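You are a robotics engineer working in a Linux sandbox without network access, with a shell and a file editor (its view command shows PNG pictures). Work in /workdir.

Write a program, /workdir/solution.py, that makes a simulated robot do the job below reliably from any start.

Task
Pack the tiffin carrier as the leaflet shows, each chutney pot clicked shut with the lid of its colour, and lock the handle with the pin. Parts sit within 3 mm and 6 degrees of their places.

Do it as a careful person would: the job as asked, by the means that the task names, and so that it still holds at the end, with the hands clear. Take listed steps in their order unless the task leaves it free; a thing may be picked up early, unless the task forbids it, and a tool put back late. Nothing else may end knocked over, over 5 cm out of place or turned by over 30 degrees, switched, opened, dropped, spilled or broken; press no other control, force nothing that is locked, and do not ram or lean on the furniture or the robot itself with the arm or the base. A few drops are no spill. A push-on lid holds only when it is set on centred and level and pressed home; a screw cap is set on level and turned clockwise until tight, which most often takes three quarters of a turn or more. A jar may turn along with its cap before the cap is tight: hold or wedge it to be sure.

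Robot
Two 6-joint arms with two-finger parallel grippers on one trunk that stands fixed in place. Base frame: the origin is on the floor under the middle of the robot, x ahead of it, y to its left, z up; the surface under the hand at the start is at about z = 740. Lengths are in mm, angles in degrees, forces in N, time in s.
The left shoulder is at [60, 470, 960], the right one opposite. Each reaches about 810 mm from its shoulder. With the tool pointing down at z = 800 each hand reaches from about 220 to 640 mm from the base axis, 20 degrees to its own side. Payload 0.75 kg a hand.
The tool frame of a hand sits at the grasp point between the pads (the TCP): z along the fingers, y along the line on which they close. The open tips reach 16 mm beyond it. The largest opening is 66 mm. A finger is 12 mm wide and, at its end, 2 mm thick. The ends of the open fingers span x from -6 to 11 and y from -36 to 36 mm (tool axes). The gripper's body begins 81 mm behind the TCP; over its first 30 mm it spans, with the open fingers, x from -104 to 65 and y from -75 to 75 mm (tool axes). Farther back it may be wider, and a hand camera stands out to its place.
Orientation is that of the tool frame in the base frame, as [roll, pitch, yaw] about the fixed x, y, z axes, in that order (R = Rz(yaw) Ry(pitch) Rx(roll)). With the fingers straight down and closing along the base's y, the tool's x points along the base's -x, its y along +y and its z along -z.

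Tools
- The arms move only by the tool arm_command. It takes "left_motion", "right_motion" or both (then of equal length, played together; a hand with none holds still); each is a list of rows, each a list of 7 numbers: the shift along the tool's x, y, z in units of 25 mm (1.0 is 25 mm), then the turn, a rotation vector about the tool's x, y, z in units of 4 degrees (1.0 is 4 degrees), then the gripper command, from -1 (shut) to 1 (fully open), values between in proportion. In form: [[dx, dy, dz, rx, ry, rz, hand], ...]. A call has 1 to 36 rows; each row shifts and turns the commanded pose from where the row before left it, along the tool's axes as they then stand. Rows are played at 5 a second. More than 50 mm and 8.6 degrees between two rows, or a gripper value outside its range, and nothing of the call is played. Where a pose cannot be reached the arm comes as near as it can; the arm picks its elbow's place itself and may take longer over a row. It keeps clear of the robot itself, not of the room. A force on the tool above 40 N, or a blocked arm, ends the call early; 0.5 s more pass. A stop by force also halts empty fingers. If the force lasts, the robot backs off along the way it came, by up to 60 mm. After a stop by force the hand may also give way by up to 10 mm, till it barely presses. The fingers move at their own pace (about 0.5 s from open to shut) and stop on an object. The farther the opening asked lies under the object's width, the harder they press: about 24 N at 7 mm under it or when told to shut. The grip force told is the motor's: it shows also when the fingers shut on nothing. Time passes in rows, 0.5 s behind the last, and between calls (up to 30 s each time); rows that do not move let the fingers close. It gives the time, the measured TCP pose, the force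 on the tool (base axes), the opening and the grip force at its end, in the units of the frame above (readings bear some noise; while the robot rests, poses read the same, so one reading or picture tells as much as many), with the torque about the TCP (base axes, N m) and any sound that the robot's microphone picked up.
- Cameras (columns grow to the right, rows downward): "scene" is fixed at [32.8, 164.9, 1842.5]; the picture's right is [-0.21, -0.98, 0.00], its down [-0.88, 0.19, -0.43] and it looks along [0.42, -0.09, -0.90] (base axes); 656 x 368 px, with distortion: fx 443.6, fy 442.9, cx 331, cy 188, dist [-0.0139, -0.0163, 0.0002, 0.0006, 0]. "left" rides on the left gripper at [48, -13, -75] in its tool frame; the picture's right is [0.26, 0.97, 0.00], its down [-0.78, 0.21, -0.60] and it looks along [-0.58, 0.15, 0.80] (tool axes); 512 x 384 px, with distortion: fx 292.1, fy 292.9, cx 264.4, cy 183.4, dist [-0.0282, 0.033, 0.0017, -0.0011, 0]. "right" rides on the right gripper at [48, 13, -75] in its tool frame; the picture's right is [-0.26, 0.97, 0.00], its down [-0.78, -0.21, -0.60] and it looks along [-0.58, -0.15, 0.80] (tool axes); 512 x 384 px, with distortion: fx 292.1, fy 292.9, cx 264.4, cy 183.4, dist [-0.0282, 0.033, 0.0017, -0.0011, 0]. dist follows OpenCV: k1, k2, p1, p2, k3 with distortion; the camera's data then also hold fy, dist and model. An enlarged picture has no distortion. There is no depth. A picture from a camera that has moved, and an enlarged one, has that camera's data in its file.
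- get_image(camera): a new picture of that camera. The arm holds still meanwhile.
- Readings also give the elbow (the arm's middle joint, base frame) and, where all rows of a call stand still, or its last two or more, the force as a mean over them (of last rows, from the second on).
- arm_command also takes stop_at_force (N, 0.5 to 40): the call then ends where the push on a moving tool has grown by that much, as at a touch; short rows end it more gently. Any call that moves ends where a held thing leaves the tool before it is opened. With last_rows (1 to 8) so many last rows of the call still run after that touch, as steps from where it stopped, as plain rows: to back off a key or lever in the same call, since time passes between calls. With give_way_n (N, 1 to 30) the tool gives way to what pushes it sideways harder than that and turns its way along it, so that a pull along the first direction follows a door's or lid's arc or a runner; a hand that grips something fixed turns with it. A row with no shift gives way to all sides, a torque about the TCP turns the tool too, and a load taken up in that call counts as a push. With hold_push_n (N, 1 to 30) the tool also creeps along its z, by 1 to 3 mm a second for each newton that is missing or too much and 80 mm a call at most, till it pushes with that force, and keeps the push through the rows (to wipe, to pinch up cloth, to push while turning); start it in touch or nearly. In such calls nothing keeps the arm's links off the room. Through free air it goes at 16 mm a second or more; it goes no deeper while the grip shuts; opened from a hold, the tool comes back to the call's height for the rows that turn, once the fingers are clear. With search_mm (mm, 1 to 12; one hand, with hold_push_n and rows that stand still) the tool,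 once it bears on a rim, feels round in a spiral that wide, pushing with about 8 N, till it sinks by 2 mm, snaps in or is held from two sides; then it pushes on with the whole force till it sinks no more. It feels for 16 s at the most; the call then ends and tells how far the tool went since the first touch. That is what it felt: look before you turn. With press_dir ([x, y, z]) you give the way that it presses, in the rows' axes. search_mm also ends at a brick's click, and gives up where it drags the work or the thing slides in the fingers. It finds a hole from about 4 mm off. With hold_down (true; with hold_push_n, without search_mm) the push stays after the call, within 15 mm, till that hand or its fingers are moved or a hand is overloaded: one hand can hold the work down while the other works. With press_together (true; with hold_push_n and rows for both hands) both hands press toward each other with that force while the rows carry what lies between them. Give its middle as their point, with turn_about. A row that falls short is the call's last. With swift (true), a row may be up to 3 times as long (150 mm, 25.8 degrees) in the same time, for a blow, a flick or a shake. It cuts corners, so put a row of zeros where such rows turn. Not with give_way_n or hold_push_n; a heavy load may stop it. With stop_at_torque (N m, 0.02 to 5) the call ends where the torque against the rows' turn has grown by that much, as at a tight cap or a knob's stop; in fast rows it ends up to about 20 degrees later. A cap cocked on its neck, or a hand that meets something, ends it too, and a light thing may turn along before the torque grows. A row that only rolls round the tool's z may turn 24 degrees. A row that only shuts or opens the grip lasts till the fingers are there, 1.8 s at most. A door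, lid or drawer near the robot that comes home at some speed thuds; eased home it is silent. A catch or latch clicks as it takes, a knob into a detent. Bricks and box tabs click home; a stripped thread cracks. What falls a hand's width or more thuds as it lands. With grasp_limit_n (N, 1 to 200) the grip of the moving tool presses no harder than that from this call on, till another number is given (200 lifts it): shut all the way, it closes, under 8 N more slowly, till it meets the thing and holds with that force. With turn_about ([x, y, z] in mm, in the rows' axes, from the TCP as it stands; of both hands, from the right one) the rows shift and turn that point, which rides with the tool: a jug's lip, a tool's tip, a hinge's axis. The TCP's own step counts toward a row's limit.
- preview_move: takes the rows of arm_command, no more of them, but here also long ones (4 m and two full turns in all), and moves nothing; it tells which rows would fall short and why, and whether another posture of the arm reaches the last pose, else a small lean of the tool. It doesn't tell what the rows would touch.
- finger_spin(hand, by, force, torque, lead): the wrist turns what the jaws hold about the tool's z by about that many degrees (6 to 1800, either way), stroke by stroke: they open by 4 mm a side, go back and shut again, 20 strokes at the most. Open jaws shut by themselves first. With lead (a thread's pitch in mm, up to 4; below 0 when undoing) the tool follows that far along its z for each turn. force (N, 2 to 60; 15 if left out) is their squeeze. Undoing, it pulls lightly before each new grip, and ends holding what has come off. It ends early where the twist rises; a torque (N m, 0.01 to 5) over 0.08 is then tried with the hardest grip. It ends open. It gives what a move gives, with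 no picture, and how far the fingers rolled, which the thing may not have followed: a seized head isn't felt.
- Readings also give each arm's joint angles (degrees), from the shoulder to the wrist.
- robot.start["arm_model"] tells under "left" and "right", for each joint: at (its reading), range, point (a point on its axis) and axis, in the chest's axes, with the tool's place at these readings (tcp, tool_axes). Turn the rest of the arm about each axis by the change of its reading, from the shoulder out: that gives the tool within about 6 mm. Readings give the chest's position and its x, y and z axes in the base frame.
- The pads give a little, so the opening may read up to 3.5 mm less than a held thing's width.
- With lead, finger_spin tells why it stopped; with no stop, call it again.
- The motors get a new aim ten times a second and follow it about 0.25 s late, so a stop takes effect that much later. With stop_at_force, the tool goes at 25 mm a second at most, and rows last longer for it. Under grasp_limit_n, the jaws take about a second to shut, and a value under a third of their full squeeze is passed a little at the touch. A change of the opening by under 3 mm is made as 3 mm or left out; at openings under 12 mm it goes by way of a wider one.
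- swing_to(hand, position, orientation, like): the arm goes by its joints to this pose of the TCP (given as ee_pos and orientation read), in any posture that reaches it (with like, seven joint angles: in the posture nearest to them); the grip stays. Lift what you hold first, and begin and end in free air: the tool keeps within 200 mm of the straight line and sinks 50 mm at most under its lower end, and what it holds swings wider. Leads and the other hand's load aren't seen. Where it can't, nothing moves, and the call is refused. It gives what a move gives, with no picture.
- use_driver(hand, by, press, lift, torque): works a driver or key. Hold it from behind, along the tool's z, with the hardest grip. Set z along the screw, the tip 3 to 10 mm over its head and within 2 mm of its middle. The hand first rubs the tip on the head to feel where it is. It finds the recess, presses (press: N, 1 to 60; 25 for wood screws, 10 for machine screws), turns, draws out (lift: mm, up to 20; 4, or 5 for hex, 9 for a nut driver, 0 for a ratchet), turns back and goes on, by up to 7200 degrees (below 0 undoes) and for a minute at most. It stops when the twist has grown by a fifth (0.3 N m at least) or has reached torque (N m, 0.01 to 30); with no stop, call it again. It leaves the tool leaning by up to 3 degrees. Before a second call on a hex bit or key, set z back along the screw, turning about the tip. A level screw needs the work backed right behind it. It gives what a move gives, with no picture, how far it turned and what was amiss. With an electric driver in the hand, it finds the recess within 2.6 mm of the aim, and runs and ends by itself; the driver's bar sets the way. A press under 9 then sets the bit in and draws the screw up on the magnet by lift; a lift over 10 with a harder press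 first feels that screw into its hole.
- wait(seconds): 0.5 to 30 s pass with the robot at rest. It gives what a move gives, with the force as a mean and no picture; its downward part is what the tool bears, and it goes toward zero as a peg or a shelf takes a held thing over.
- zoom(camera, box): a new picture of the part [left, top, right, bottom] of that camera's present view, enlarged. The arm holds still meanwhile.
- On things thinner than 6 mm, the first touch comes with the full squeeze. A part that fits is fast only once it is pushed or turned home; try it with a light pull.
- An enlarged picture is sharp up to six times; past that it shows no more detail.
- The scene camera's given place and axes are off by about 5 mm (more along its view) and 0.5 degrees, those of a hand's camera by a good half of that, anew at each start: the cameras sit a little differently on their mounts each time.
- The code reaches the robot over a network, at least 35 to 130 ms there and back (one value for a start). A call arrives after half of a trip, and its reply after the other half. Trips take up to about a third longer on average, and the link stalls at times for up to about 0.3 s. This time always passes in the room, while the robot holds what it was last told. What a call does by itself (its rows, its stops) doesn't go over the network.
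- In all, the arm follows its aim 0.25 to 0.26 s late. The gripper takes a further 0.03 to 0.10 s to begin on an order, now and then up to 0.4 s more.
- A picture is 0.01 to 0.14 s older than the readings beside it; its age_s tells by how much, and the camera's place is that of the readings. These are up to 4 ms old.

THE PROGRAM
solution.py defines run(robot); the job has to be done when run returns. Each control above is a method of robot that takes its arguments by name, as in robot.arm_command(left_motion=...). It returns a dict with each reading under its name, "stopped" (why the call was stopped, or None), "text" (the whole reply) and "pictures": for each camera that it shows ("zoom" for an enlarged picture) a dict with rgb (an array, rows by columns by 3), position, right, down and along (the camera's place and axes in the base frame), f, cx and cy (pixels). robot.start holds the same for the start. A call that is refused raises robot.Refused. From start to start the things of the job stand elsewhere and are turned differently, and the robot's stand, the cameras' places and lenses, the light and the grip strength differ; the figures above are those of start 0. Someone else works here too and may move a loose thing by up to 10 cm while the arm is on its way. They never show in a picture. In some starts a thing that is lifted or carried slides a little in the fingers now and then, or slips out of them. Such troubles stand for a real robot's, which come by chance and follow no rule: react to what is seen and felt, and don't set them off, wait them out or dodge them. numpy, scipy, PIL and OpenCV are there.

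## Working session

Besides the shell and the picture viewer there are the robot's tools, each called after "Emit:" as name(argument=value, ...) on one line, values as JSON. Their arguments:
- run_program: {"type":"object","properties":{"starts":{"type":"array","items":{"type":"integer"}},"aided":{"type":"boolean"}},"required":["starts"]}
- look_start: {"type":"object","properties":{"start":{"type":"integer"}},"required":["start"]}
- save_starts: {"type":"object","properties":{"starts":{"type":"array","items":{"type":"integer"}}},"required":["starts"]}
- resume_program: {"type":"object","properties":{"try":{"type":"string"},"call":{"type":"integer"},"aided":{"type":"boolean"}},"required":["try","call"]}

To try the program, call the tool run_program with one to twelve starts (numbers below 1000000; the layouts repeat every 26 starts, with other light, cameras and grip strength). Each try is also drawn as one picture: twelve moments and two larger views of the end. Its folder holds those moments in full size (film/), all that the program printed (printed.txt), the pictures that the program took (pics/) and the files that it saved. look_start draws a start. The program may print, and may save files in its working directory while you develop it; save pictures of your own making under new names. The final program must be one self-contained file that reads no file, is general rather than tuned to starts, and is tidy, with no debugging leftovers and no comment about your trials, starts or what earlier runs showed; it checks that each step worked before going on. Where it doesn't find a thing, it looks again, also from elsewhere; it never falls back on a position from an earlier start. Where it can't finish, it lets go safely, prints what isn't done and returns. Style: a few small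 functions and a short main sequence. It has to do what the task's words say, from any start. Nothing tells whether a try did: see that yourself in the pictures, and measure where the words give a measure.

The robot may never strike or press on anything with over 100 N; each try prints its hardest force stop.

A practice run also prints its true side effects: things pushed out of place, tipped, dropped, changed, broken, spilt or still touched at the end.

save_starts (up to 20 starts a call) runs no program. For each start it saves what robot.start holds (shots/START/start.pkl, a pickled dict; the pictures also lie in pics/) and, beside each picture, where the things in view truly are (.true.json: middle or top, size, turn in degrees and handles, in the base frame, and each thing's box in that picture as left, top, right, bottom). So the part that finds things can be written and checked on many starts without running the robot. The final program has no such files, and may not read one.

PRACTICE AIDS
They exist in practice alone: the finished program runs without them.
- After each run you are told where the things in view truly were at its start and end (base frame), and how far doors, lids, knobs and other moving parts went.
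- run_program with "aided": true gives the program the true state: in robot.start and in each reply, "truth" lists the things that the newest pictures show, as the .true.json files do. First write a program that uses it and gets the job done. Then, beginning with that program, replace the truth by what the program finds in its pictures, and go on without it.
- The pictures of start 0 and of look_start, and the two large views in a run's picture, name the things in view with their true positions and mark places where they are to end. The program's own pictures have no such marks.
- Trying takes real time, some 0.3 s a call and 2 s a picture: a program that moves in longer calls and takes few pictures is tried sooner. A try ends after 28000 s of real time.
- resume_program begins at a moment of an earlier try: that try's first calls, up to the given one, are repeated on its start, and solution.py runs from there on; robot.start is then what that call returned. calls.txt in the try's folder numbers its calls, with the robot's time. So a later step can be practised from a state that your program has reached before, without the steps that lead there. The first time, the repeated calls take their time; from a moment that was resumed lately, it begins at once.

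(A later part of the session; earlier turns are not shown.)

View /workdir/runs/001_start0/pics/001_zoom.png

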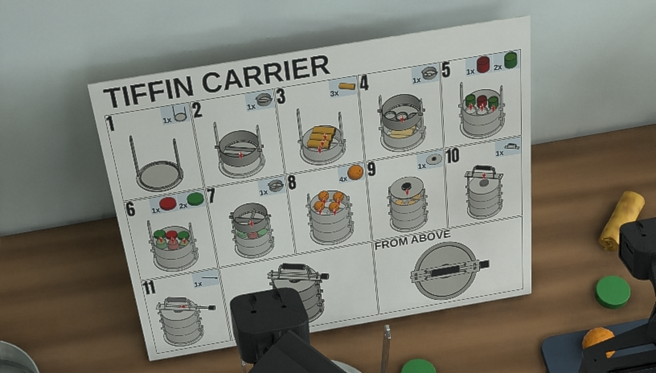

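View /workdir/runs/001_start0/pics/002_zoom.png

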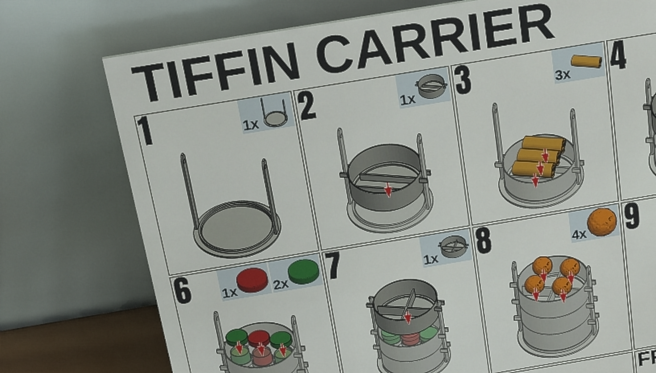

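View /workdir/runs/001_start0/pics/003_zoom.png

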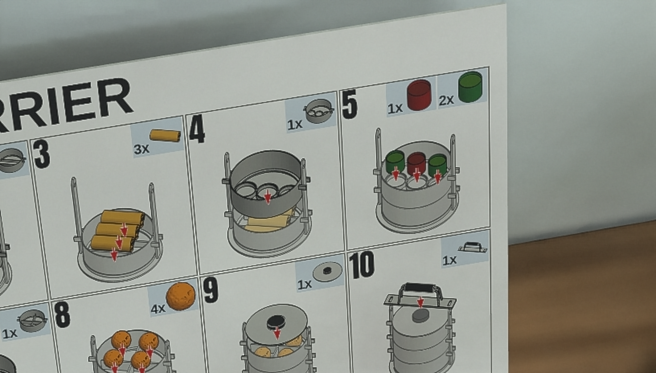

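View /workdir/runs/001_start0/pics/004_zoom.png

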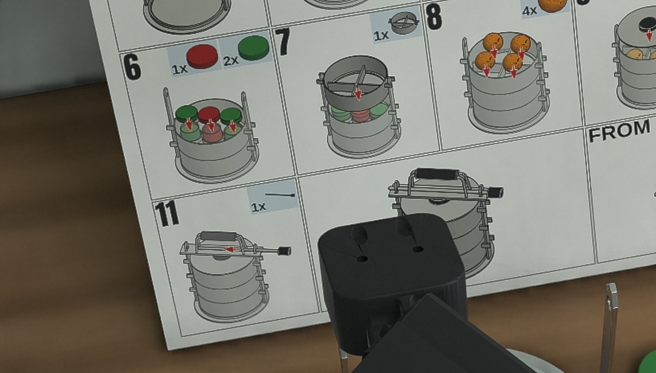

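View /workdir/runs/001_start0/pics/005_zoom.png

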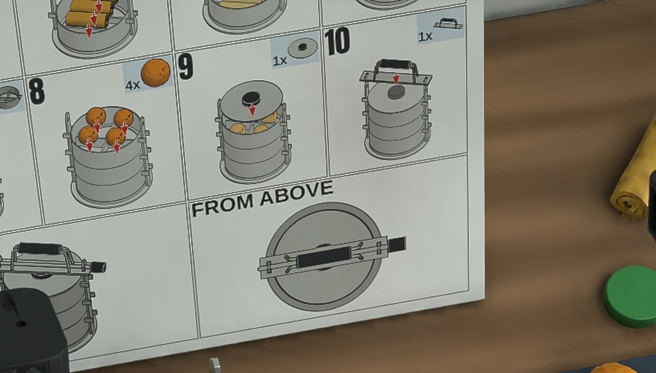

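View /workdir/runs/001_start0/pics/006_zoom.png

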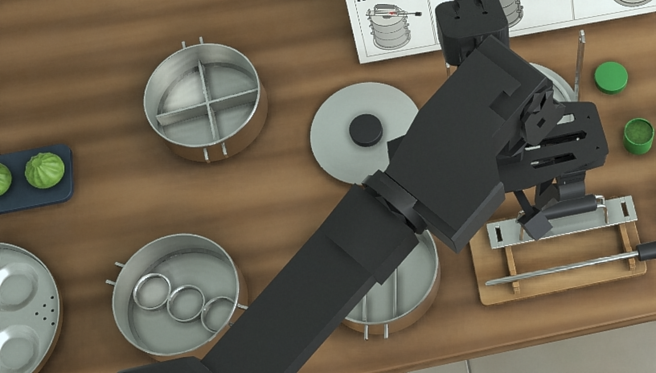

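View /workdir/runs/001_start0/pics/007_zoom.png

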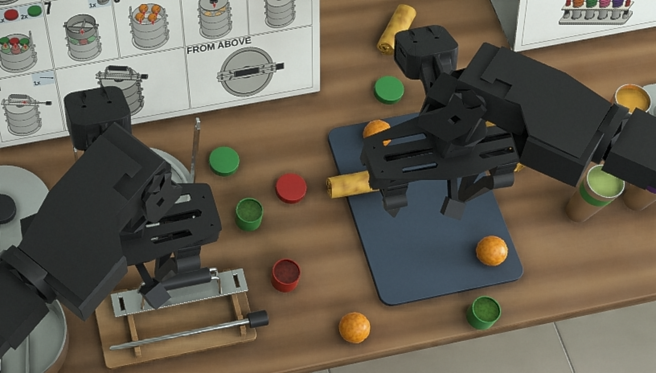

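View /workdir/runs/001_start0/film.png

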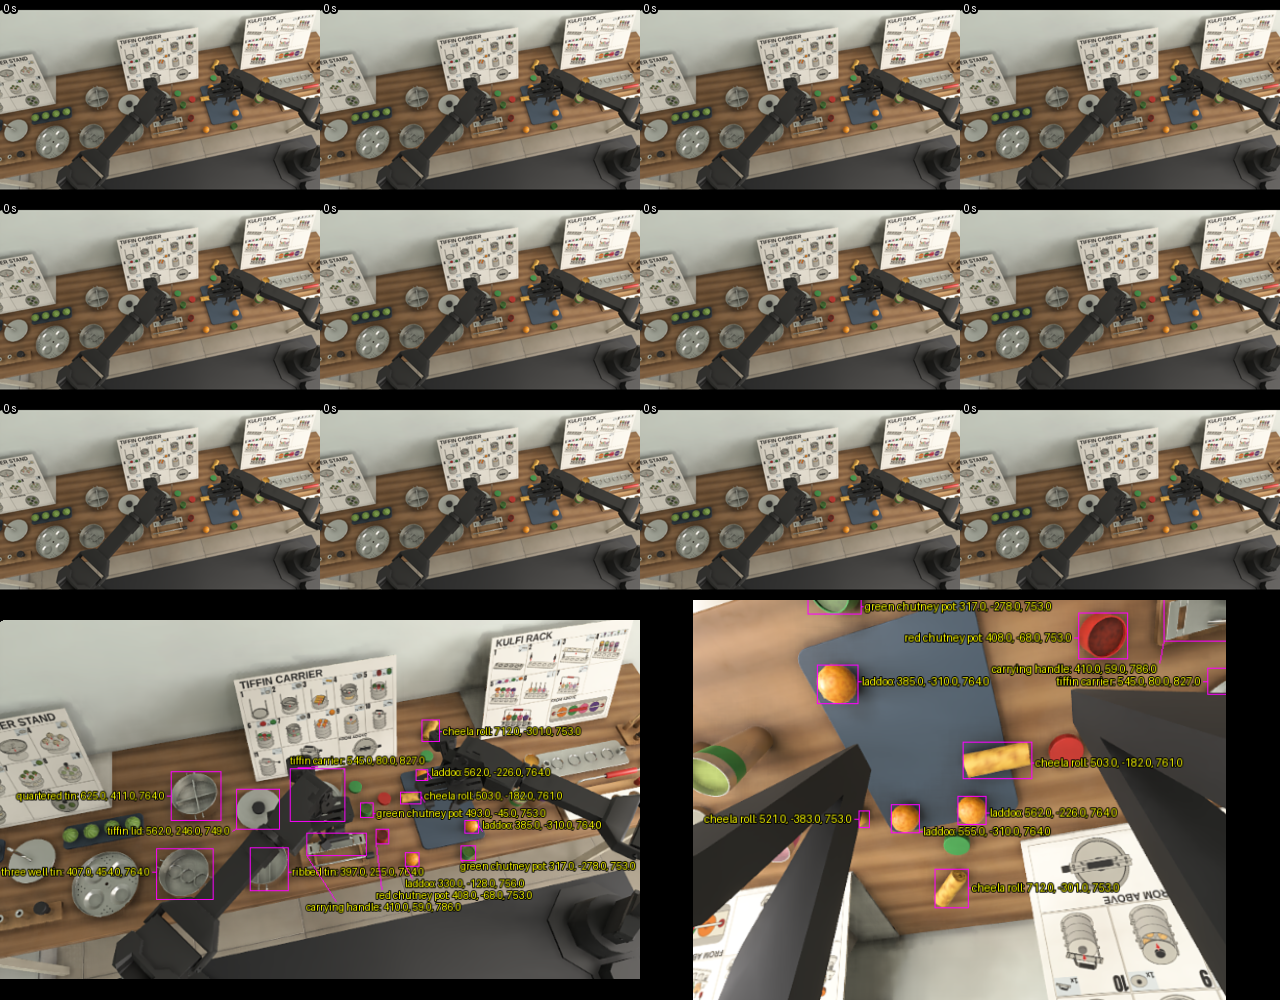

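```bash
cd /workdir; mkdir -p tmp; cat > tmp/mont.py <<'EOF'
import pickle, numpy as np, cv2, sys, json
ims=[]
for s in range(1,13):
    d=pickle.load(open(f'shots/{s}/start.pkl','rb'))
    im=d['pictures']['scene']['rgb'].copy()
    cv2.putText(im,str(s),(5,25),0,0.9,(255,0,255),2)
    ims.append(im)
    print(s,d['left_ee_pos'],d['right_ee_pos'],d['pictures']['scene']['position'],d['pictures']['scene']['f'], d['chest position'], list(d['pictures']))
for k in range(2):
    m=np.vstack([np.hstack(ims[k*6+i*2:k*6+i*2+2]) for i in range(3)])
    cv2.imwrite(f'tmp/m{k}.png',m[:,:,::-1])
for s in range(13):
    t={}
    for c in ('scene','left','right'):
        for x in json.load(open(f'shots/{s}/pics/000_{c}.true.json'))['things']:
            t[(x['name'],tuple(x['centre']))]=x
    print(s)
    for k,x in t.items(): print('   ',x['name'],x['centre'],x['size'],x['yaw'],x['tilt'],x['foot_top_z'])
EOF
python3 tmp/mont.py
```

```text
1 [380.9, 169.8, 981.7] [341.5, -87.2, 1003.2] [  69.6  833.3 1532. ] 362.9 [0.1, 0.1, 960.0] ['scene', 'right', 'left']
2 [334.7, 111.2, 997.0] [317.4, -154.4, 1067.8] [ -25.9  315.8 2208.4] 491.1 [-0.0, -0.0, 960.2] ['scene', 'right', 'left']
3 [371.9, 189.1, 1007.4] [344.5, -75.9, 1008.8] [-213.9 -775.2 2204. ] 498.8 [0.1, 0.2, 960.0] ['scene', 'right', 'left']
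4 [341.6, 86.7, 1003.9] [351.8, -268.4, 1053.6] [  48.4  -89.1 2214.7] 498.8 [0.0, -0.2, 960.1] ['scene', 'right', 'left']
5 [262.5, 121.8, 1084.1] [356.5, -216.8, 1066.3] [  17.1  810.4 1459.8] 370.1 [0.0, 0.0, 959.9] ['scene', 'right', 'left']
6 [345.9, 67.8, 1030.7] [344.3, -236.5, 1044.2] [  28.7 1038.8 1139.7] 498.8 [0.1, -0.1, 959.9] ['scene', 'right', 'left']
7 [325.0, 137.5, 1056.7] [326.2, -134.5, 1056.6] [-208.8 -708.7 2341.2] 498.8 [-0.1, 0.1, 959.9] ['scene', 'right', 'left']
8 [299.6, 188.5, 1080.5] [345.3, -69.8, 1012.9] [  87.2  995.8 1408. ] 392.6 [0.1, 0.0, 960.1] ['scene', 'right', 'left']
9 [334.2, 113.6, 1014.7] [330.8, -122.6, 1042.0] [  54.5  242.9 1859.3] 498.8 [0.0, 0.0, 960.0] ['scene', 'right', 'left']
10 [335.3, 249.8, 1058.3] [338.9, -94.7, 991.7] [ 161.5  215.7 1844. ] 498.8 [-0.2, 0.0, 960.1] ['scene', 'right', 'left']
11 [308.4, 172.9, 1073.0] [274.1, -89.3, 1057.4] [ 216.7   72.6 1857.2] 375.5 [-0.0, 0.0, 960.1] ['scene', 'right', 'left']
12 [273.5, 93.7, 1081.3] [364.9, -202.4, 1028.2] [ 182.   -20.4 1851.5] 455.3 [0.1, 0.0, 960.1] ['scene', 'right', 'left']
0
    tiffin carrier [545.0, 80.0, 827.0] [144.0, 144.0, 174.0] -90.0 0 [740.0, 914.0]
    ribbed tin [397.0, 255.0, 764.0] [150.0, 123.0, 48.0] 171.0 0 [740.0, 788.0]
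    three well tin [407.0, 454.0, 764.0] [150.0, 123.0, 48.0] -120.0 0 [740.0, 788.0]
    quartered tin [625.0, 411.0, 764.0] [150.0, 123.0, 48.0] -175.0 0 [740.0, 788.0]
    cheela roll [712.0, -301.0, 753.0] [69.0, 26.0, 25.0] -41.0 0 [740.0, 765.0]
    cheela roll [521.0, -383.0, 753.0] [69.0, 26.0, 25.0] 14.0 0 [740.0, 765.0]
    cheela roll [503.0, -182.0, 761.0] [69.0, 26.0, 25.0] -91.0 0 [748.0, 773.0]
    laddoo [385.0, -310.0, 764.0] [34.0, 34.0, 33.0] -90.0 0 [748.0, 781.0]
    laddoo [330.0, -128.0, 756.0] [34.0, 34.0, 33.0] -4.0 0 [740.0, 773.0]
    laddoo [555.0, -310.0, 764.0] [34.0, 34.0, 33.0] -90.0 0 [748.0, 781.0]
    laddoo [562.0, -226.0, 764.0] [34.0, 34.0, 33.0] -90.0 0 [748.0, 781.0]
    green chutney pot [493.0, -45.0, 753.0] [32.0, 32.0, 27.0] 96.0 0 [740.0, 767.0]
    red chutney pot [408.0, -68.0, 753.0] [32.0, 32.0, 27.0] 149.0 0 [740.0, 767.0]
    green chutney pot [317.0, -278.0, 753.0] [32.0, 32.0, 27.0] 2.0 0 [740.0, 767.0]
    tiffin lid [562.0, 246.0, 749.0] [124.0, 124.0, 19.0] -87.0 0 [740.0, 759.0]
    carrying handle [410.0, 59.0, 786.0] [156.0, 28.0, 53.0] -90.0 0 [760.0, 813.0]
1
    tiffin carrier [511.0, 193.0, 827.0] [144.0, 144.0, 174.0] -91.0 0 [740.0, 914.0]
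    ribbed tin [360.0, 360.0, 764.0] [150.0, 123.0, 48.0] -90.0 0 [740.0, 788.0]
    three well tin [321.0, 533.0, 764.0] [150.0, 123.0, 48.0] -87.0 0 [740.0, 788.0]
    quartered tin [502.0, 552.0, 764.0] [150.0, 123.0, 48.0] 45.0 0 [740.0, 788.0]
    cheela roll [468.0, -18.0, 753.0] [69.0, 26.0, 25.0] 96.0 0 [740.0, 765.0]
    cheela roll [478.0, -97.0, 761.0] [69.0, 26.0, 25.0] 22.0 0 [748.0, 773.0]
    cheela roll [316.0, -201.0, 761.0] [69.0, 26.0, 25.0] -162.0 0 [748.0, 773.0]
    laddoo [393.0, -281.0, 756.0] [34.0, 34.0, 33.0] 45.0 0 [740.0, 773.0]
    laddoo [410.0, -210.0, 764.0] [34.0, 34.0, 33.0] -90.0 0 [748.0, 781.0]
    laddoo [505.0, -210.0, 764.0] [34.0, 34.0, 33.0] -90.0 0 [748.0, 781.0]
    laddoo [406.0, 20.0, 756.0] [34.0, 34.0, 33.0] -180.0 0 [740.0, 773.0]
    green chutney pot [305.0, 29.0, 753.0] [32.0, 32.0, 27.0] 36.0 0 [740.0, 767.0]
    red chutney pot [579.0, -97.0, 753.0] [32.0, 32.0, 27.0] 2.0 0 [740.0, 767.0]
    green chutney pot [388.0, -33.0, 753.0] [32.0, 32.0, 27.0] -89.0 0 [740.0, 767.0]
    tiffin lid [511.0, 349.0, 749.0] [124.0, 124.0, 19.0] -87.0 0 [740.0, 759.0]
    carrying handle [371.0, 154.0, 786.0] [156.0, 28.0, 53.0] -101.0 0 [760.0, 813.0]
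2
    tiffin carrier [487.0, 76.0, 827.0] [144.0, 144.0, 174.0] -93.0 0 [740.0, 914.0]
    ribbed tin [360.0, 260.0, 764.0] [150.0, 123.0, 48.0] -90.0 0 [740.0, 788.0]
    three well tin [376.0, 463.0, 764.0] [150.0, 123.0, 48.0] -88.0 0 [740.0, 788.0]
    quartered tin [555.0, 456.0, 764.0] [150.0, 123.0, 48.0] -172.0 0 [740.0, 788.0]
    cheela roll [274.0, -194.0, 753.0] [69.0, 26.0, 25.0] -97.0 0 [740.0, 765.0]
    cheela roll [400.0, -271.0, 761.0] [69.0, 26.0, 25.0] -94.0 0 [748.0, 773.0]
    cheela roll [426.0, -362.0, 758.0] [69.0, 26.0, 25.0] -52.0 10 [739.0, 777.0]
    laddoo [335.0, -310.0, 764.0] [34.0, 34.0, 33.0] -90.0 0 [748.0, 781.0]
    laddoo [684.0, -335.0, 756.0] [34.0, 34.0, 33.0] -80.0 0 [740.0, 773.0]
    laddoo [505.0, -310.0, 764.0] [34.0, 34.0, 33.0] -90.0 0 [748.0, 781.0]
    laddoo [547.0, -123.0, 756.0] [34.0, 34.0, 33.0] -140.0 0 [740.0, 773.0]
    green chutney pot [373.0, -76.0, 753.0] [32.0, 32.0, 27.0] 161.0 0 [740.0, 767.0]
    red chutney pot [550.0, -39.0, 753.0] [32.0, 32.0, 27.0] -104.0 0 [740.0, 767.0]
    green chutney pot [305.0, -64.0, 753.0] [32.0, 32.0, 27.0] -65.0 0 [740.0, 767.0]
    tiffin lid [516.0, 273.0, 749.0] [124.0, 124.0, 19.0] -94.0 0 [740.0, 759.0]
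    carrying handle [350.0, 63.0, 786.0] [156.0, 28.0, 53.0] -97.0 0 [760.0, 813.0]
3
    tiffin carrier [481.0, 177.0, 827.0] [144.0, 144.0, 174.0] -88.0 0 [740.0, 914.0]
    ribbed tin [364.0, 365.0, 764.0] [150.0, 123.0, 48.0] -90.0 0 [740.0, 788.0]
    three well tin [335.0, 547.0, 764.0] [150.0, 123.0, 48.0] -94.0 0 [740.0, 788.0]
    quartered tin [540.0, 536.0, 764.0] [150.0, 123.0, 48.0] 35.0 0 [740.0, 788.0]
    cheela roll [552.0, -40.0, 753.0] [69.0, 26.0, 25.0] -109.0 0 [740.0, 765.0]
    cheela roll [358.0, -109.0, 761.0] [69.0, 26.0, 25.0] 170.0 0 [748.0, 773.0]
    cheela roll [301.0, -181.0, 761.0] [69.0, 26.0, 25.0] -153.0 0 [748.0, 773.0]
    laddoo [332.0, -280.0, 756.0] [34.0, 34.0, 33.0] 40.0 0 [740.0, 773.0]
    laddoo [588.0, -117.0, 756.0] [34.0, 34.0, 33.0] 126.0 0 [740.0, 773.0]
    laddoo [505.0, -210.0, 764.0] [34.0, 34.0, 33.0] -90.0 0 [748.0, 781.0]
    laddoo [637.0, -263.0, 756.0] [34.0, 34.0, 33.0] -77.0 0 [740.0, 773.0]
    green chutney pot [413.0, 55.0, 753.0] [32.0, 32.0, 27.0] 3.0 0 [740.0, 767.0]
    red chutney pot [478.0, 56.0, 753.0] [32.0, 32.0, 27.0] 98.0 0 [740.0, 767.0]
    green chutney pot [319.0, -28.0, 753.0] [32.0, 32.0, 27.0] -161.0 0 [740.0, 767.0]
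    tiffin lid [507.0, 354.0, 749.0] [124.0, 124.0, 19.0] -87.0 0 [740.0, 759.0]
    carrying handle [339.0, 157.0, 786.0] [156.0, 28.0, 53.0] -92.0 0 [760.0, 813.0]
4
    tiffin carrier [559.0, 73.0, 827.0] [144.0, 144.0, 174.0] -87.0 0 [740.0, 914.0]
    ribbed tin [390.0, 261.0, 764.0] [150.0, 123.0, 48.0] -87.0 0 [740.0, 788.0]
    three well tin [495.0, 445.0, 764.0] [150.0, 123.0, 48.0] -83.0 0 [740.0, 788.0]
    quartered tin [672.0, 412.0, 764.0] [150.0, 123.0, 48.0] -98.0 0 [740.0, 788.0]
    cheela roll [335.0, -214.0, 760.0] [69.0, 26.0, 25.0] -167.0 13 [740.0, 780.0]
    cheela roll [626.0, -392.0, 753.0] [69.0, 26.0, 25.0] 79.0 0 [740.0, 765.0]
    cheela roll [649.0, -233.0, 753.0] [69.0, 26.0, 25.0] 167.0 0 [740.0, 765.0]
    laddoo [345.0, -408.0, 756.0] [34.0, 34.0, 33.0] 109.0 0 [740.0, 773.0]
    laddoo [454.0, -313.0, 764.0] [34.0, 34.0, 33.0] -88.0 0 [748.0, 781.0]
    laddoo [548.0, -309.0, 764.0] [34.0, 34.0, 33.0] -88.0 0 [748.0, 781.0]
    laddoo [552.0, -225.0, 764.0] [34.0, 34.0, 33.0] -88.0 0 [748.0, 781.0]
    green chutney pot [434.0, -126.0, 753.0] [32.0, 32.0, 27.0] -89.0 0 [740.0, 767.0]
    red chutney pot [732.0, -278.0, 753.0] [32.0, 32.0, 27.0] 37.0 0 [740.0, 767.0]
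    green chutney pot [345.0, -108.0, 753.0] [32.0, 32.0, 27.0] 23.0 0 [740.0, 767.0]
    tiffin lid [550.0, 241.0, 749.0] [124.0, 124.0, 19.0] -80.0 0 [740.0, 759.0]
    carrying handle [405.0, 51.0, 786.0] [156.0, 28.0, 53.0] -87.0 0 [760.0, 813.0]
5
    tiffin carrier [507.0, 126.0, 827.0] [144.0, 144.0, 174.0] -95.0 0 [740.0, 914.0]
    ribbed tin [362.0, 327.0, 764.0] [150.0, 123.0, 48.0] 0.0 0 [740.0, 788.0]
    three well tin [361.0, 506.0, 764.0] [150.0, 123.0, 48.0] 115.0 0 [740.0, 788.0]
    quartered tin [617.0, 501.0, 764.0] [150.0, 123.0, 48.0] -151.0 0 [740.0, 788.0]
    cheela roll [508.0, -5.0, 753.0] [69.0, 26.0, 25.0] 136.0 0 [740.0, 765.0]
    cheela roll [394.0, -155.0, 761.0] [69.0, 26.0, 25.0] -145.0 0 [748.0, 773.0]
    cheela roll [492.0, -100.0, 757.0] [69.0, 26.0, 25.0] 139.0 11 [739.0, 775.0]
    laddoo [688.0, -167.0, 756.0] [34.0, 34.0, 33.0] -34.0 0 [740.0, 773.0]
    laddoo [556.0, -345.0, 756.0] [34.0, 34.0, 33.0] 48.0 0 [740.0, 773.0]
    laddoo [577.0, -258.0, 756.0] [34.0, 34.0, 33.0] 180.0 0 [740.0, 773.0]
    laddoo [512.0, -176.0, 764.0] [34.0, 34.0, 33.0] -90.0 0 [748.0, 781.0]
    green chutney pot [411.0, -23.0, 753.0] [32.0, 32.0, 27.0] 80.0 0 [740.0, 767.0]
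    red chutney pot [597.0, -170.0, 753.0] [32.0, 32.0, 27.0] 149.0 0 [740.0, 767.0]
    green chutney pot [340.0, -83.0, 753.0] [32.0, 32.0, 27.0] -98.0 0 [740.0, 767.0]
    tiffin lid [518.0, 302.0, 749.0] [124.0, 124.0, 19.0] -90.0 0 [740.0, 759.0]
    carrying handle [361.0, 105.0, 786.0] [156.0, 28.0, 53.0] -104.0 0 [760.0, 813.0]
6
    tiffin carrier [482.0, 139.0, 827.0] [144.0, 144.0, 174.0] -90.0 0 [740.0, 914.0]
    ribbed tin [345.0, 326.0, 764.0] [150.0, 123.0, 48.0] -54.0 0 [740.0, 788.0]
    three well tin [370.0, 518.0, 764.0] [150.0, 123.0, 48.0] -88.0 0 [740.0, 788.0]
    quartered tin [692.0, 412.0, 764.0] [150.0, 123.0, 48.0] -7.0 0 [740.0, 788.0]
    cheela roll [320.0, -330.0, 753.0] [69.0, 26.0, 25.0] -10.0 0 [740.0, 765.0]
    cheela roll [421.0, -164.0, 761.0] [69.0, 26.0, 25.0] -38.0 0 [748.0, 773.0]
    cheela roll [505.0, -180.0, 761.0] [69.0, 26.0, 25.0] -7.0 0 [748.0, 773.0]
    laddoo [326.0, -254.0, 764.0] [34.0, 34.0, 33.0] -91.0 0 [748.0, 781.0]
    laddoo [430.0, -332.0, 756.0] [34.0, 34.0, 33.0] -67.0 0 [740.0, 773.0]
    laddoo [445.0, -66.0, 756.0] [34.0, 34.0, 33.0] 78.0 0 [740.0, 773.0]
    laddoo [610.0, -211.0, 756.0] [34.0, 34.0, 33.0] -93.0 0 [740.0, 773.0]
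    green chutney pot [330.0, -60.0, 753.0] [32.0, 32.0, 27.0] -80.0 0 [740.0, 767.0]
    red chutney pot [388.0, -38.0, 753.0] [32.0, 32.0, 27.0] -78.0 0 [740.0, 767.0]
    green chutney pot [457.0, 13.0, 753.0] [32.0, 32.0, 27.0] 84.0 0 [740.0, 767.0]
    tiffin lid [518.0, 302.0, 749.0] [124.0, 124.0, 19.0] -90.0 0 [740.0, 759.0]
    carrying handle [360.0, 109.0, 786.0] [156.0, 28.0, 53.0] -90.0 0 [760.0, 813.0]
7
    tiffin carrier [482.0, 116.0, 827.0] [144.0, 144.0, 174.0] -88.0 0 [740.0, 914.0]
    ribbed tin [348.0, 304.0, 764.0] [150.0, 123.0, 48.0] -88.0 0 [740.0, 788.0]
    three well tin [369.0, 494.0, 764.0] [150.0, 123.0, 48.0] 3.0 0 [740.0, 788.0]
    quartered tin [633.0, 494.0, 764.0] [150.0, 123.0, 48.0] -59.0 0 [740.0, 788.0]
    cheela roll [311.0, -103.0, 753.0] [69.0, 26.0, 25.0] 172.0 0 [740.0, 765.0]
    cheela roll [267.0, -295.0, 753.0] [69.0, 26.0, 25.0] -90.0 0 [740.0, 765.0]
    cheela roll [444.0, -324.0, 753.0] [69.0, 26.0, 25.0] 23.0 0 [740.0, 765.0]
    laddoo [705.0, -185.0, 756.0] [34.0, 34.0, 33.0] 163.0 0 [740.0, 773.0]
    laddoo [600.0, -115.0, 756.0] [34.0, 34.0, 33.0] 88.0 0 [740.0, 773.0]
    laddoo [309.0, -375.0, 756.0] [34.0, 34.0, 33.0] -136.0 0 [740.0, 773.0]
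    laddoo [512.0, -176.0, 764.0] [34.0, 34.0, 33.0] -90.0 0 [748.0, 781.0]
    green chutney pot [541.0, -69.0, 753.0] [32.0, 32.0, 27.0] 147.0 0 [740.0, 767.0]
    red chutney pot [296.0, -21.0, 753.0] [32.0, 32.0, 27.0] 92.0 0 [740.0, 767.0]
    green chutney pot [475.0, -65.0, 753.0] [32.0, 32.0, 27.0] 49.0 0 [740.0, 767.0]
    tiffin lid [506.0, 305.0, 749.0] [124.0, 124.0, 19.0] -91.0 0 [740.0, 759.0]
    carrying handle [357.0, 100.0, 786.0] [156.0, 28.0, 53.0] -96.0 0 [760.0, 813.0]
8
    tiffin carrier [479.0, 241.0, 827.0] [144.0, 144.0, 174.0] -94.0 0 [740.0, 914.0]
    ribbed tin [356.0, 415.0, 764.0] [150.0, 123.0, 48.0] -87.0 0 [740.0, 788.0]
    three well tin [362.0, 628.0, 764.0] [150.0, 123.0, 48.0] -91.0 0 [740.0, 788.0]
    quartered tin [549.0, 579.0, 764.0] [150.0, 123.0, 48.0] 91.0 0 [740.0, 788.0]
    cheela roll [362.0, -251.0, 753.0] [69.0, 26.0, 25.0] 36.0 144 [735.0, 770.0]
    cheela roll [403.0, -145.0, 761.0] [69.0, 26.0, 25.0] -170.0 0 [748.0, 773.0]
    cheela roll [469.0, -82.0, 761.0] [69.0, 26.0, 25.0] 19.0 0 [748.0, 773.0]
    laddoo [305.0, -165.0, 764.0] [34.0, 34.0, 33.0] -91.0 0 [748.0, 781.0]
    laddoo [529.0, 16.0, 756.0] [34.0, 34.0, 33.0] 174.0 0 [740.0, 773.0]
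    laddoo [475.0, -169.0, 764.0] [34.0, 34.0, 33.0] -91.0 0 [748.0, 781.0]
    laddoo [458.0, 26.0, 756.0] [34.0, 34.0, 33.0] 111.0 0 [740.0, 773.0]
    green chutney pot [394.0, 21.0, 753.0] [32.0, 32.0, 27.0] -89.0 0 [740.0, 767.0]
    red chutney pot [340.0, 63.0, 753.0] [32.0, 32.0, 27.0] -104.0 0 [740.0, 767.0]
    green chutney pot [273.0, 26.0, 753.0] [32.0, 32.0, 27.0] -32.0 0 [740.0, 767.0]
    tiffin lid [518.0, 402.0, 749.0] [124.0, 124.0, 19.0] -90.0 0 [740.0, 759.0]
    carrying handle [344.0, 216.0, 786.0] [156.0, 28.0, 53.0] -87.0 0 [760.0, 813.0]
9
    tiffin carrier [508.0, 108.0, 827.0] [144.0, 144.0, 174.0] -95.0 0 [740.0, 914.0]
    ribbed tin [371.0, 329.0, 764.0] [150.0, 123.0, 48.0] -95.0 0 [740.0, 788.0]
    three well tin [355.0, 525.0, 764.0] [150.0, 123.0, 48.0] 12.0 0 [740.0, 788.0]
    quartered tin [646.0, 490.0, 764.0] [150.0, 123.0, 48.0] 163.0 0 [740.0, 788.0]
    cheela roll [266.0, -144.0, 753.0] [69.0, 26.0, 25.0] 90.0 0 [740.0, 765.0]
    cheela roll [451.0, -153.0, 761.0] [69.0, 26.0, 25.0] 68.0 0 [748.0, 773.0]
    cheela roll [535.0, -55.0, 753.0] [69.0, 26.0, 25.0] -179.0 0 [740.0, 765.0]
    laddoo [298.0, -363.0, 756.0] [34.0, 34.0, 33.0] -59.0 0 [740.0, 773.0]
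    laddoo [410.0, -260.0, 764.0] [34.0, 34.0, 33.0] -90.0 0 [748.0, 781.0]
    laddoo [627.0, -322.0, 756.0] [34.0, 34.0, 33.0] 158.0 0 [740.0, 773.0]
    laddoo [327.0, -21.0, 756.0] [34.0, 34.0, 33.0] -79.0 0 [740.0, 773.0]
    green chutney pot [345.0, -78.0, 753.0] [32.0, 32.0, 27.0] -33.0 0 [740.0, 767.0]
    red chutney pot [273.0, -24.0, 753.0] [32.0, 32.0, 27.0] -147.0 0 [740.0, 767.0]
    green chutney pot [633.0, -238.0, 753.0] [32.0, 32.0, 27.0] -22.0 0 [740.0, 767.0]
    tiffin lid [518.0, 302.0, 749.0] [124.0, 124.0, 19.0] -90.0 0 [740.0, 759.0]
    carrying handle [364.0, 119.0, 786.0] [156.0, 28.0, 53.0] -85.0 0 [760.0, 813.0]
10
    tiffin carrier [527.0, 235.0, 827.0] [144.0, 144.0, 174.0] -91.0 0 [740.0, 914.0]
    ribbed tin [411.0, 439.0, 764.0] [150.0, 123.0, 48.0] -86.0 0 [740.0, 788.0]
    three well tin [501.0, 617.0, 764.0] [150.0, 123.0, 48.0] -97.0 0 [740.0, 788.0]
    quartered tin [745.0, 557.0, 764.0] [150.0, 123.0, 48.0] 79.0 0 [740.0, 788.0]
    cheela roll [506.0, -185.0, 761.0] [69.0, 26.0, 25.0] -137.0 0 [748.0, 773.0]
    cheela roll [605.0, 48.0, 753.0] [69.0, 26.0, 25.0] -113.0 0 [740.0, 765.0]
    cheela roll [343.0, -240.0, 753.0] [69.0, 26.0, 25.0] -176.0 0 [740.0, 765.0]
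    laddoo [385.0, -160.0, 764.0] [34.0, 34.0, 33.0] -90.0 0 [748.0, 781.0]
    laddoo [541.0, 16.0, 756.0] [34.0, 34.0, 33.0] -150.0 0 [740.0, 773.0]
    laddoo [661.0, -71.0, 756.0] [34.0, 34.0, 33.0] 133.0 0 [740.0, 773.0]
    laddoo [562.0, -76.0, 764.0] [34.0, 34.0, 33.0] -90.0 0 [748.0, 781.0]
    green chutney pot [314.0, -84.0, 753.0] [32.0, 32.0, 27.0] -147.0 0 [740.0, 767.0]
    red chutney pot [418.0, 100.0, 753.0] [32.0, 32.0, 27.0] -81.0 0 [740.0, 767.0]
    green chutney pot [358.0, 84.0, 753.0] [32.0, 32.0, 27.0] 155.0 0 [740.0, 767.0]
    tiffin lid [569.0, 413.0, 749.0] [124.0, 124.0, 19.0] -86.0 0 [740.0, 759.0]
    carrying handle [384.0, 235.0, 786.0] [156.0, 28.0, 53.0] -92.0 0 [760.0, 813.0]
11
    tiffin carrier [545.0, 145.0, 827.0] [144.0, 144.0, 174.0] -92.0 0 [740.0, 914.0]
    ribbed tin [409.0, 320.0, 764.0] [150.0, 123.0, 48.0] -99.0 0 [740.0, 788.0]
    three well tin [417.0, 525.0, 764.0] [150.0, 123.0, 48.0] -179.0 0 [740.0, 788.0]
    quartered tin [730.0, 477.0, 764.0] [150.0, 123.0, 48.0] 13.0 0 [740.0, 788.0]
    cheela roll [344.0, -159.0, 761.0] [69.0, 26.0, 25.0] -112.0 0 [748.0, 773.0]
    cheela roll [456.0, -236.0, 761.0] [69.0, 26.0, 25.0] 14.0 0 [748.0, 773.0]
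    cheela roll [481.0, -302.0, 761.0] [69.0, 26.0, 25.0] 64.0 0 [748.0, 773.0]
    laddoo [711.0, -268.0, 756.0] [34.0, 34.0, 33.0] 3.0 0 [740.0, 773.0]
    laddoo [425.0, -14.0, 756.0] [34.0, 34.0, 33.0] -169.0 0 [740.0, 773.0]
    laddoo [533.0, -288.0, 764.0] [34.0, 34.0, 33.0] -98.0 0 [748.0, 781.0]
    laddoo [588.0, -68.0, 756.0] [34.0, 34.0, 33.0] 110.0 0 [740.0, 773.0]
    green chutney pot [503.0, 23.0, 753.0] [32.0, 32.0, 27.0] -176.0 0 [740.0, 767.0]
    red chutney pot [465.0, -80.0, 753.0] [32.0, 32.0, 27.0] 34.0 0 [740.0, 767.0]
    green chutney pot [406.0, -83.0, 753.0] [32.0, 32.0, 27.0] -68.0 0 [740.0, 767.0]
    tiffin lid [569.0, 304.0, 749.0] [124.0, 124.0, 19.0] -87.0 0 [740.0, 759.0]
    carrying handle [423.0, 116.0, 786.0] [156.0, 28.0, 53.0] -87.0 0 [760.0, 813.0]
12
    tiffin carrier [539.0, 135.0, 827.0] [144.0, 144.0, 174.0] -85.0 0 [740.0, 914.0]
    ribbed tin [414.0, 309.0, 764.0] [150.0, 123.0, 48.0] -87.0 0 [740.0, 788.0]
    three well tin [389.0, 516.0, 764.0] [150.0, 123.0, 48.0] -94.0 0 [740.0, 788.0]
    quartered tin [700.0, 499.0, 764.0] [150.0, 123.0, 48.0] 80.0 0 [740.0, 788.0]
    cheela roll [431.0, -166.0, 761.0] [69.0, 26.0, 25.0] 122.0 0 [748.0, 773.0]
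    cheela roll [501.0, 13.0, 753.0] [69.0, 26.0, 25.0] 13.0 0 [740.0, 765.0]
    cheela roll [544.0, -146.0, 761.0] [69.0, 26.0, 25.0] -40.0 0 [748.0, 773.0]
    laddoo [385.0, -260.0, 764.0] [34.0, 34.0, 33.0] -90.0 0 [748.0, 781.0]
    laddoo [672.0, -320.0, 756.0] [34.0, 34.0, 33.0] -147.0 0 [740.0, 773.0]
    laddoo [728.0, -212.0, 756.0] [34.0, 34.0, 33.0] -110.0 0 [740.0, 773.0]
    laddoo [644.0, -199.0, 756.0] [34.0, 34.0, 33.0] 121.0 0 [740.0, 773.0]
    green chutney pot [472.0, -334.0, 753.0] [32.0, 32.0, 27.0] 68.0 0 [740.0, 767.0]
    red chutney pot [444.0, -42.0, 753.0] [32.0, 32.0, 27.0] 1.0 0 [740.0, 767.0]
    green chutney pot [350.0, -60.0, 753.0] [32.0, 32.0, 27.0] -156.0 0 [740.0, 767.0]
    tiffin lid [569.0, 325.0, 749.0] [124.0, 124.0, 19.0] -88.0 0 [740.0, 759.0]
    carrying handle [410.0, 109.0, 786.0] [156.0, 28.0, 53.0] -90.0 0 [760.0, 813.0]
```

View /workdir/tmp/m0.png

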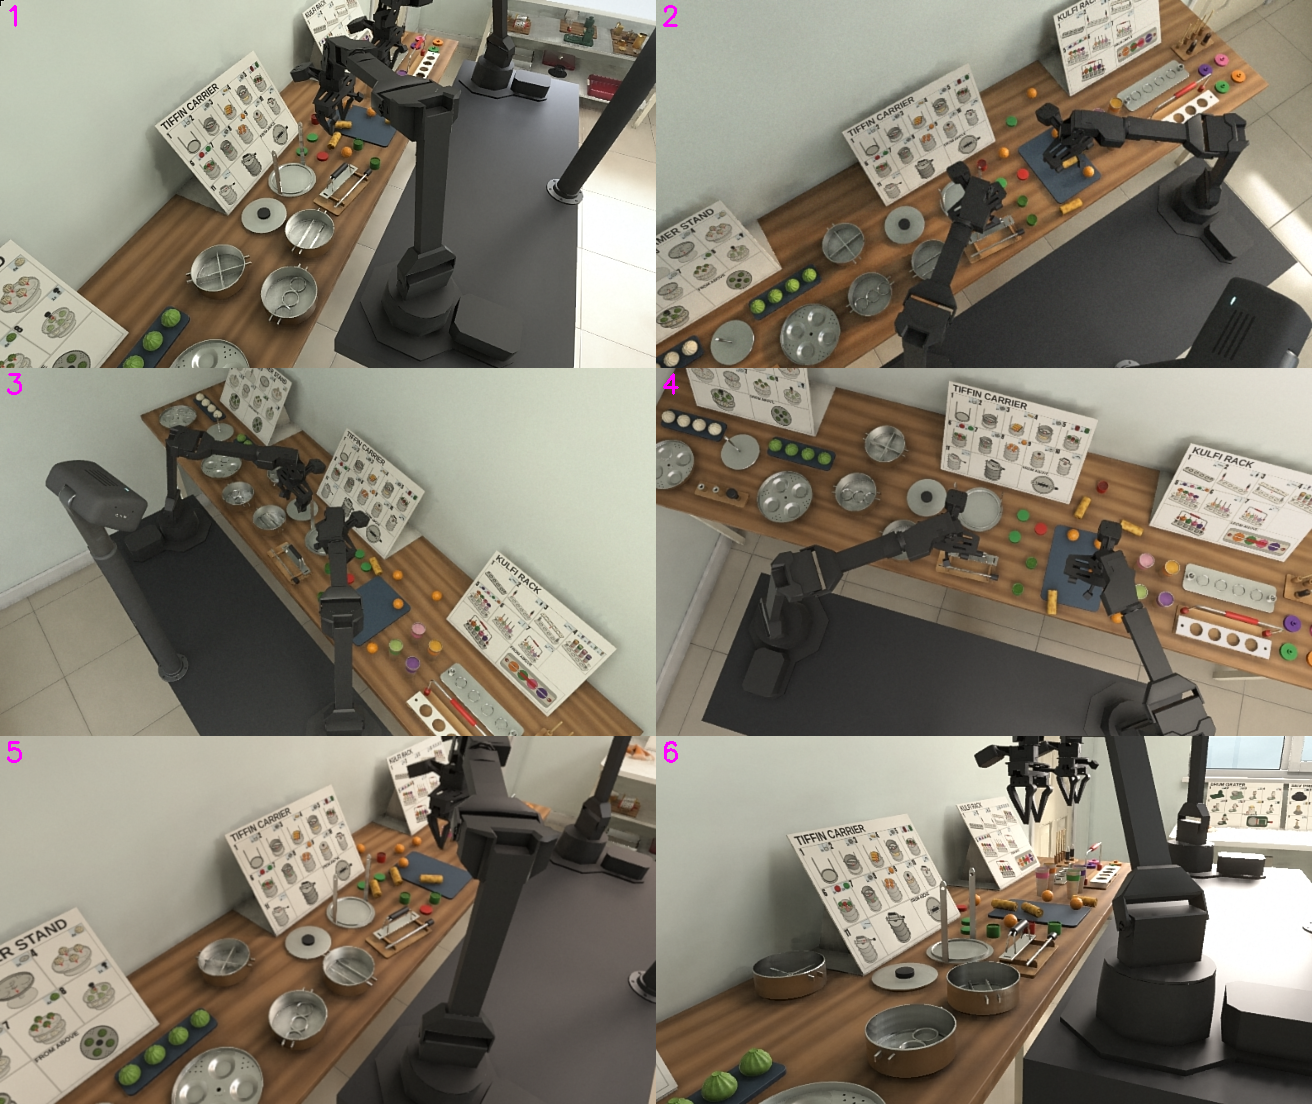

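View /workdir/tmp/m1.png

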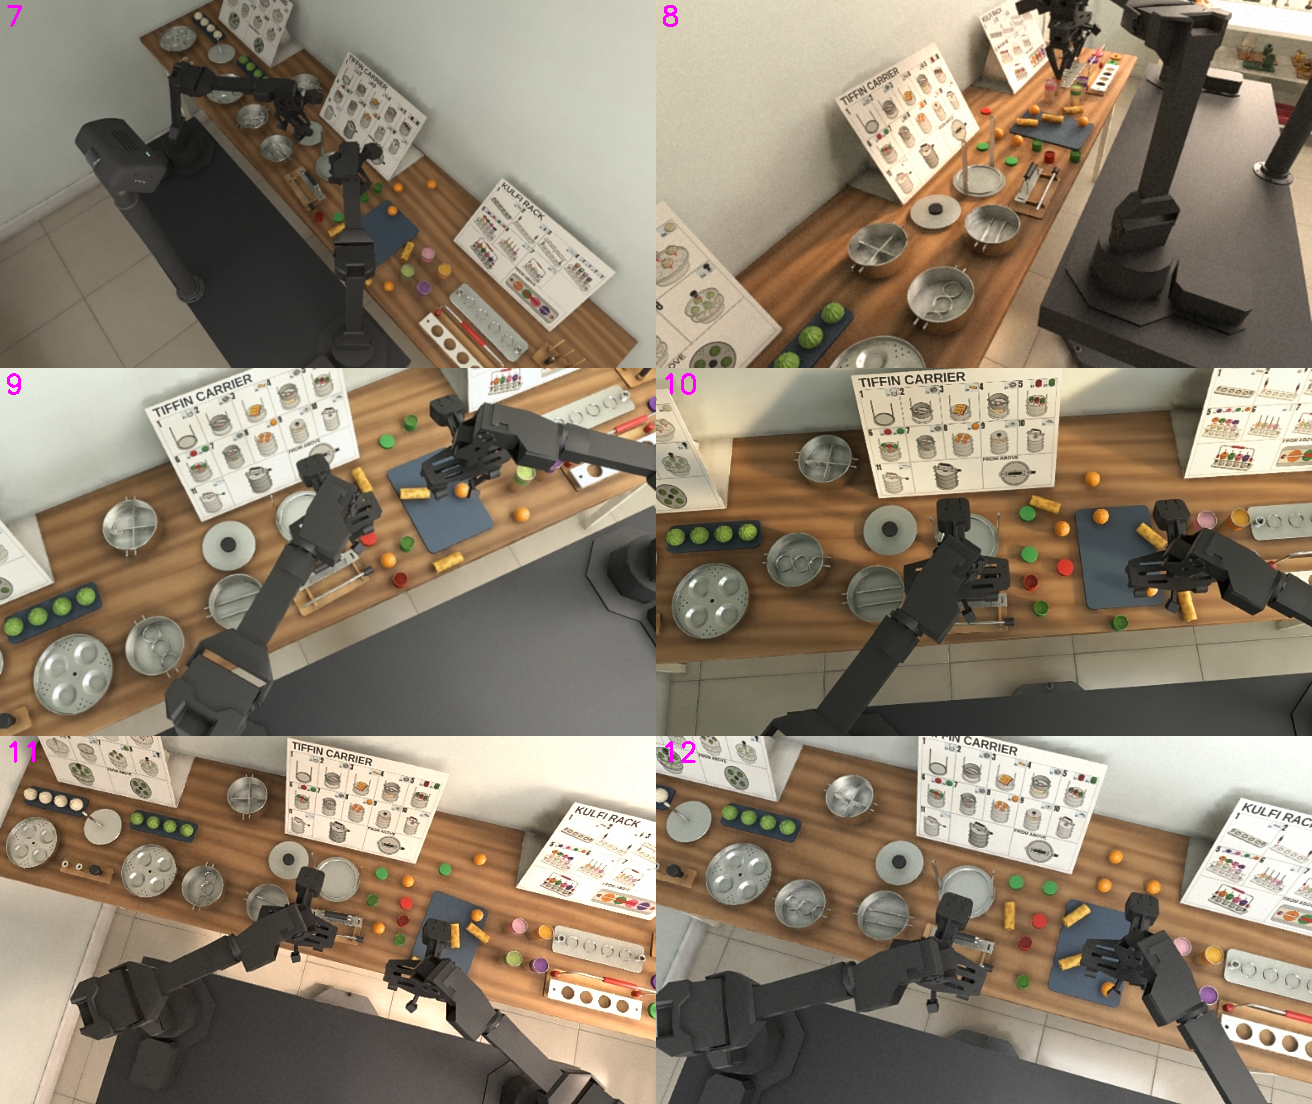

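```bash
cd /workdir; cat > solution.py <<'EOF'
import numpy as np, time
from scipy.spatial.transform import Rotation as Rot
def show(r, h):
    print(round(r["time_s"],2), r[h+"_ee_pos"], r[h+"_orientation"], r[h+"_contact_force"], r[h+"_joint angles"], r[h+"_opening"], r["stopped"], list(r.get("pictures",{})))
def run(robot):
    t=time.time()
    r = robot.arm_command(left_motion=[[0,0,0,0,0,0,1]])
    print(r["text"]); print(list(r)); print(time.time()-t)
    show(r,"left")
    for d in ([1,0,0],[0,0,0],[-1,0,0],[0,0,0],[0,1,0],[0,-1,0],[0,0,1],[0,0,0],[0,0,-1],[0.04,0,0],[0.04,0,0],[0.04,0,0],[0.04,0,0],[0.04,0,0],[0,0.04,0],[0,0.04,0],[0,0.04,0],[0,0.04,0],[0,0.04,0],[0,0,0.04],[0,0,0.04],[0,0,0.04],[0,0,0.04],[0,0,0.04]):
        t=time.time()
        r = robot.arm_command(left_motion=[d+[0,0,0,1]])
        print(d,end=" "); show(r,"left")
    t=time.time()
    r=robot.swing_to(hand="left",position=[400,300,950],orientation=[180,0,180])
    print(r["text"]); show(r,"left"); print(time.time()-t)
    r=robot.wait(seconds=1); show(r,"left")
    r = robot.arm_command(left_motion=[[0,0,0,0,0,0,1]]);show(r,"left")
    r=robot.preview_move(left_motion=[[-14,0,0,0,0,0,1]])
    print(r["text"])
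    r=robot.get_image(camera="left"); print(r["text"]); print(list(r)); print(r.get("truth"))
    r=robot.zoom(camera="left",box=[100,100,356,292]); print(r["text"]); print(list(r)); print(r.get("truth"))
    print({a: (b if a != "rgb" else b.shape) for a, b in r["pictures"]["zoom"].items()})
    r=robot.zoom(camera="left",box=[0,0,512,384]); print(r["text"])
    print({a: (b if a != "rgb" else b.shape) for a, b in r["pictures"]["zoom"].items()})
    r=robot.zoom(camera="left",box=[200,150,264,198]); print(r["text"])
    print({a: (b if a != "rgb" else b.shape) for a, b in r["pictures"]["zoom"].items()})
EOF
```

```text
(no output)
```

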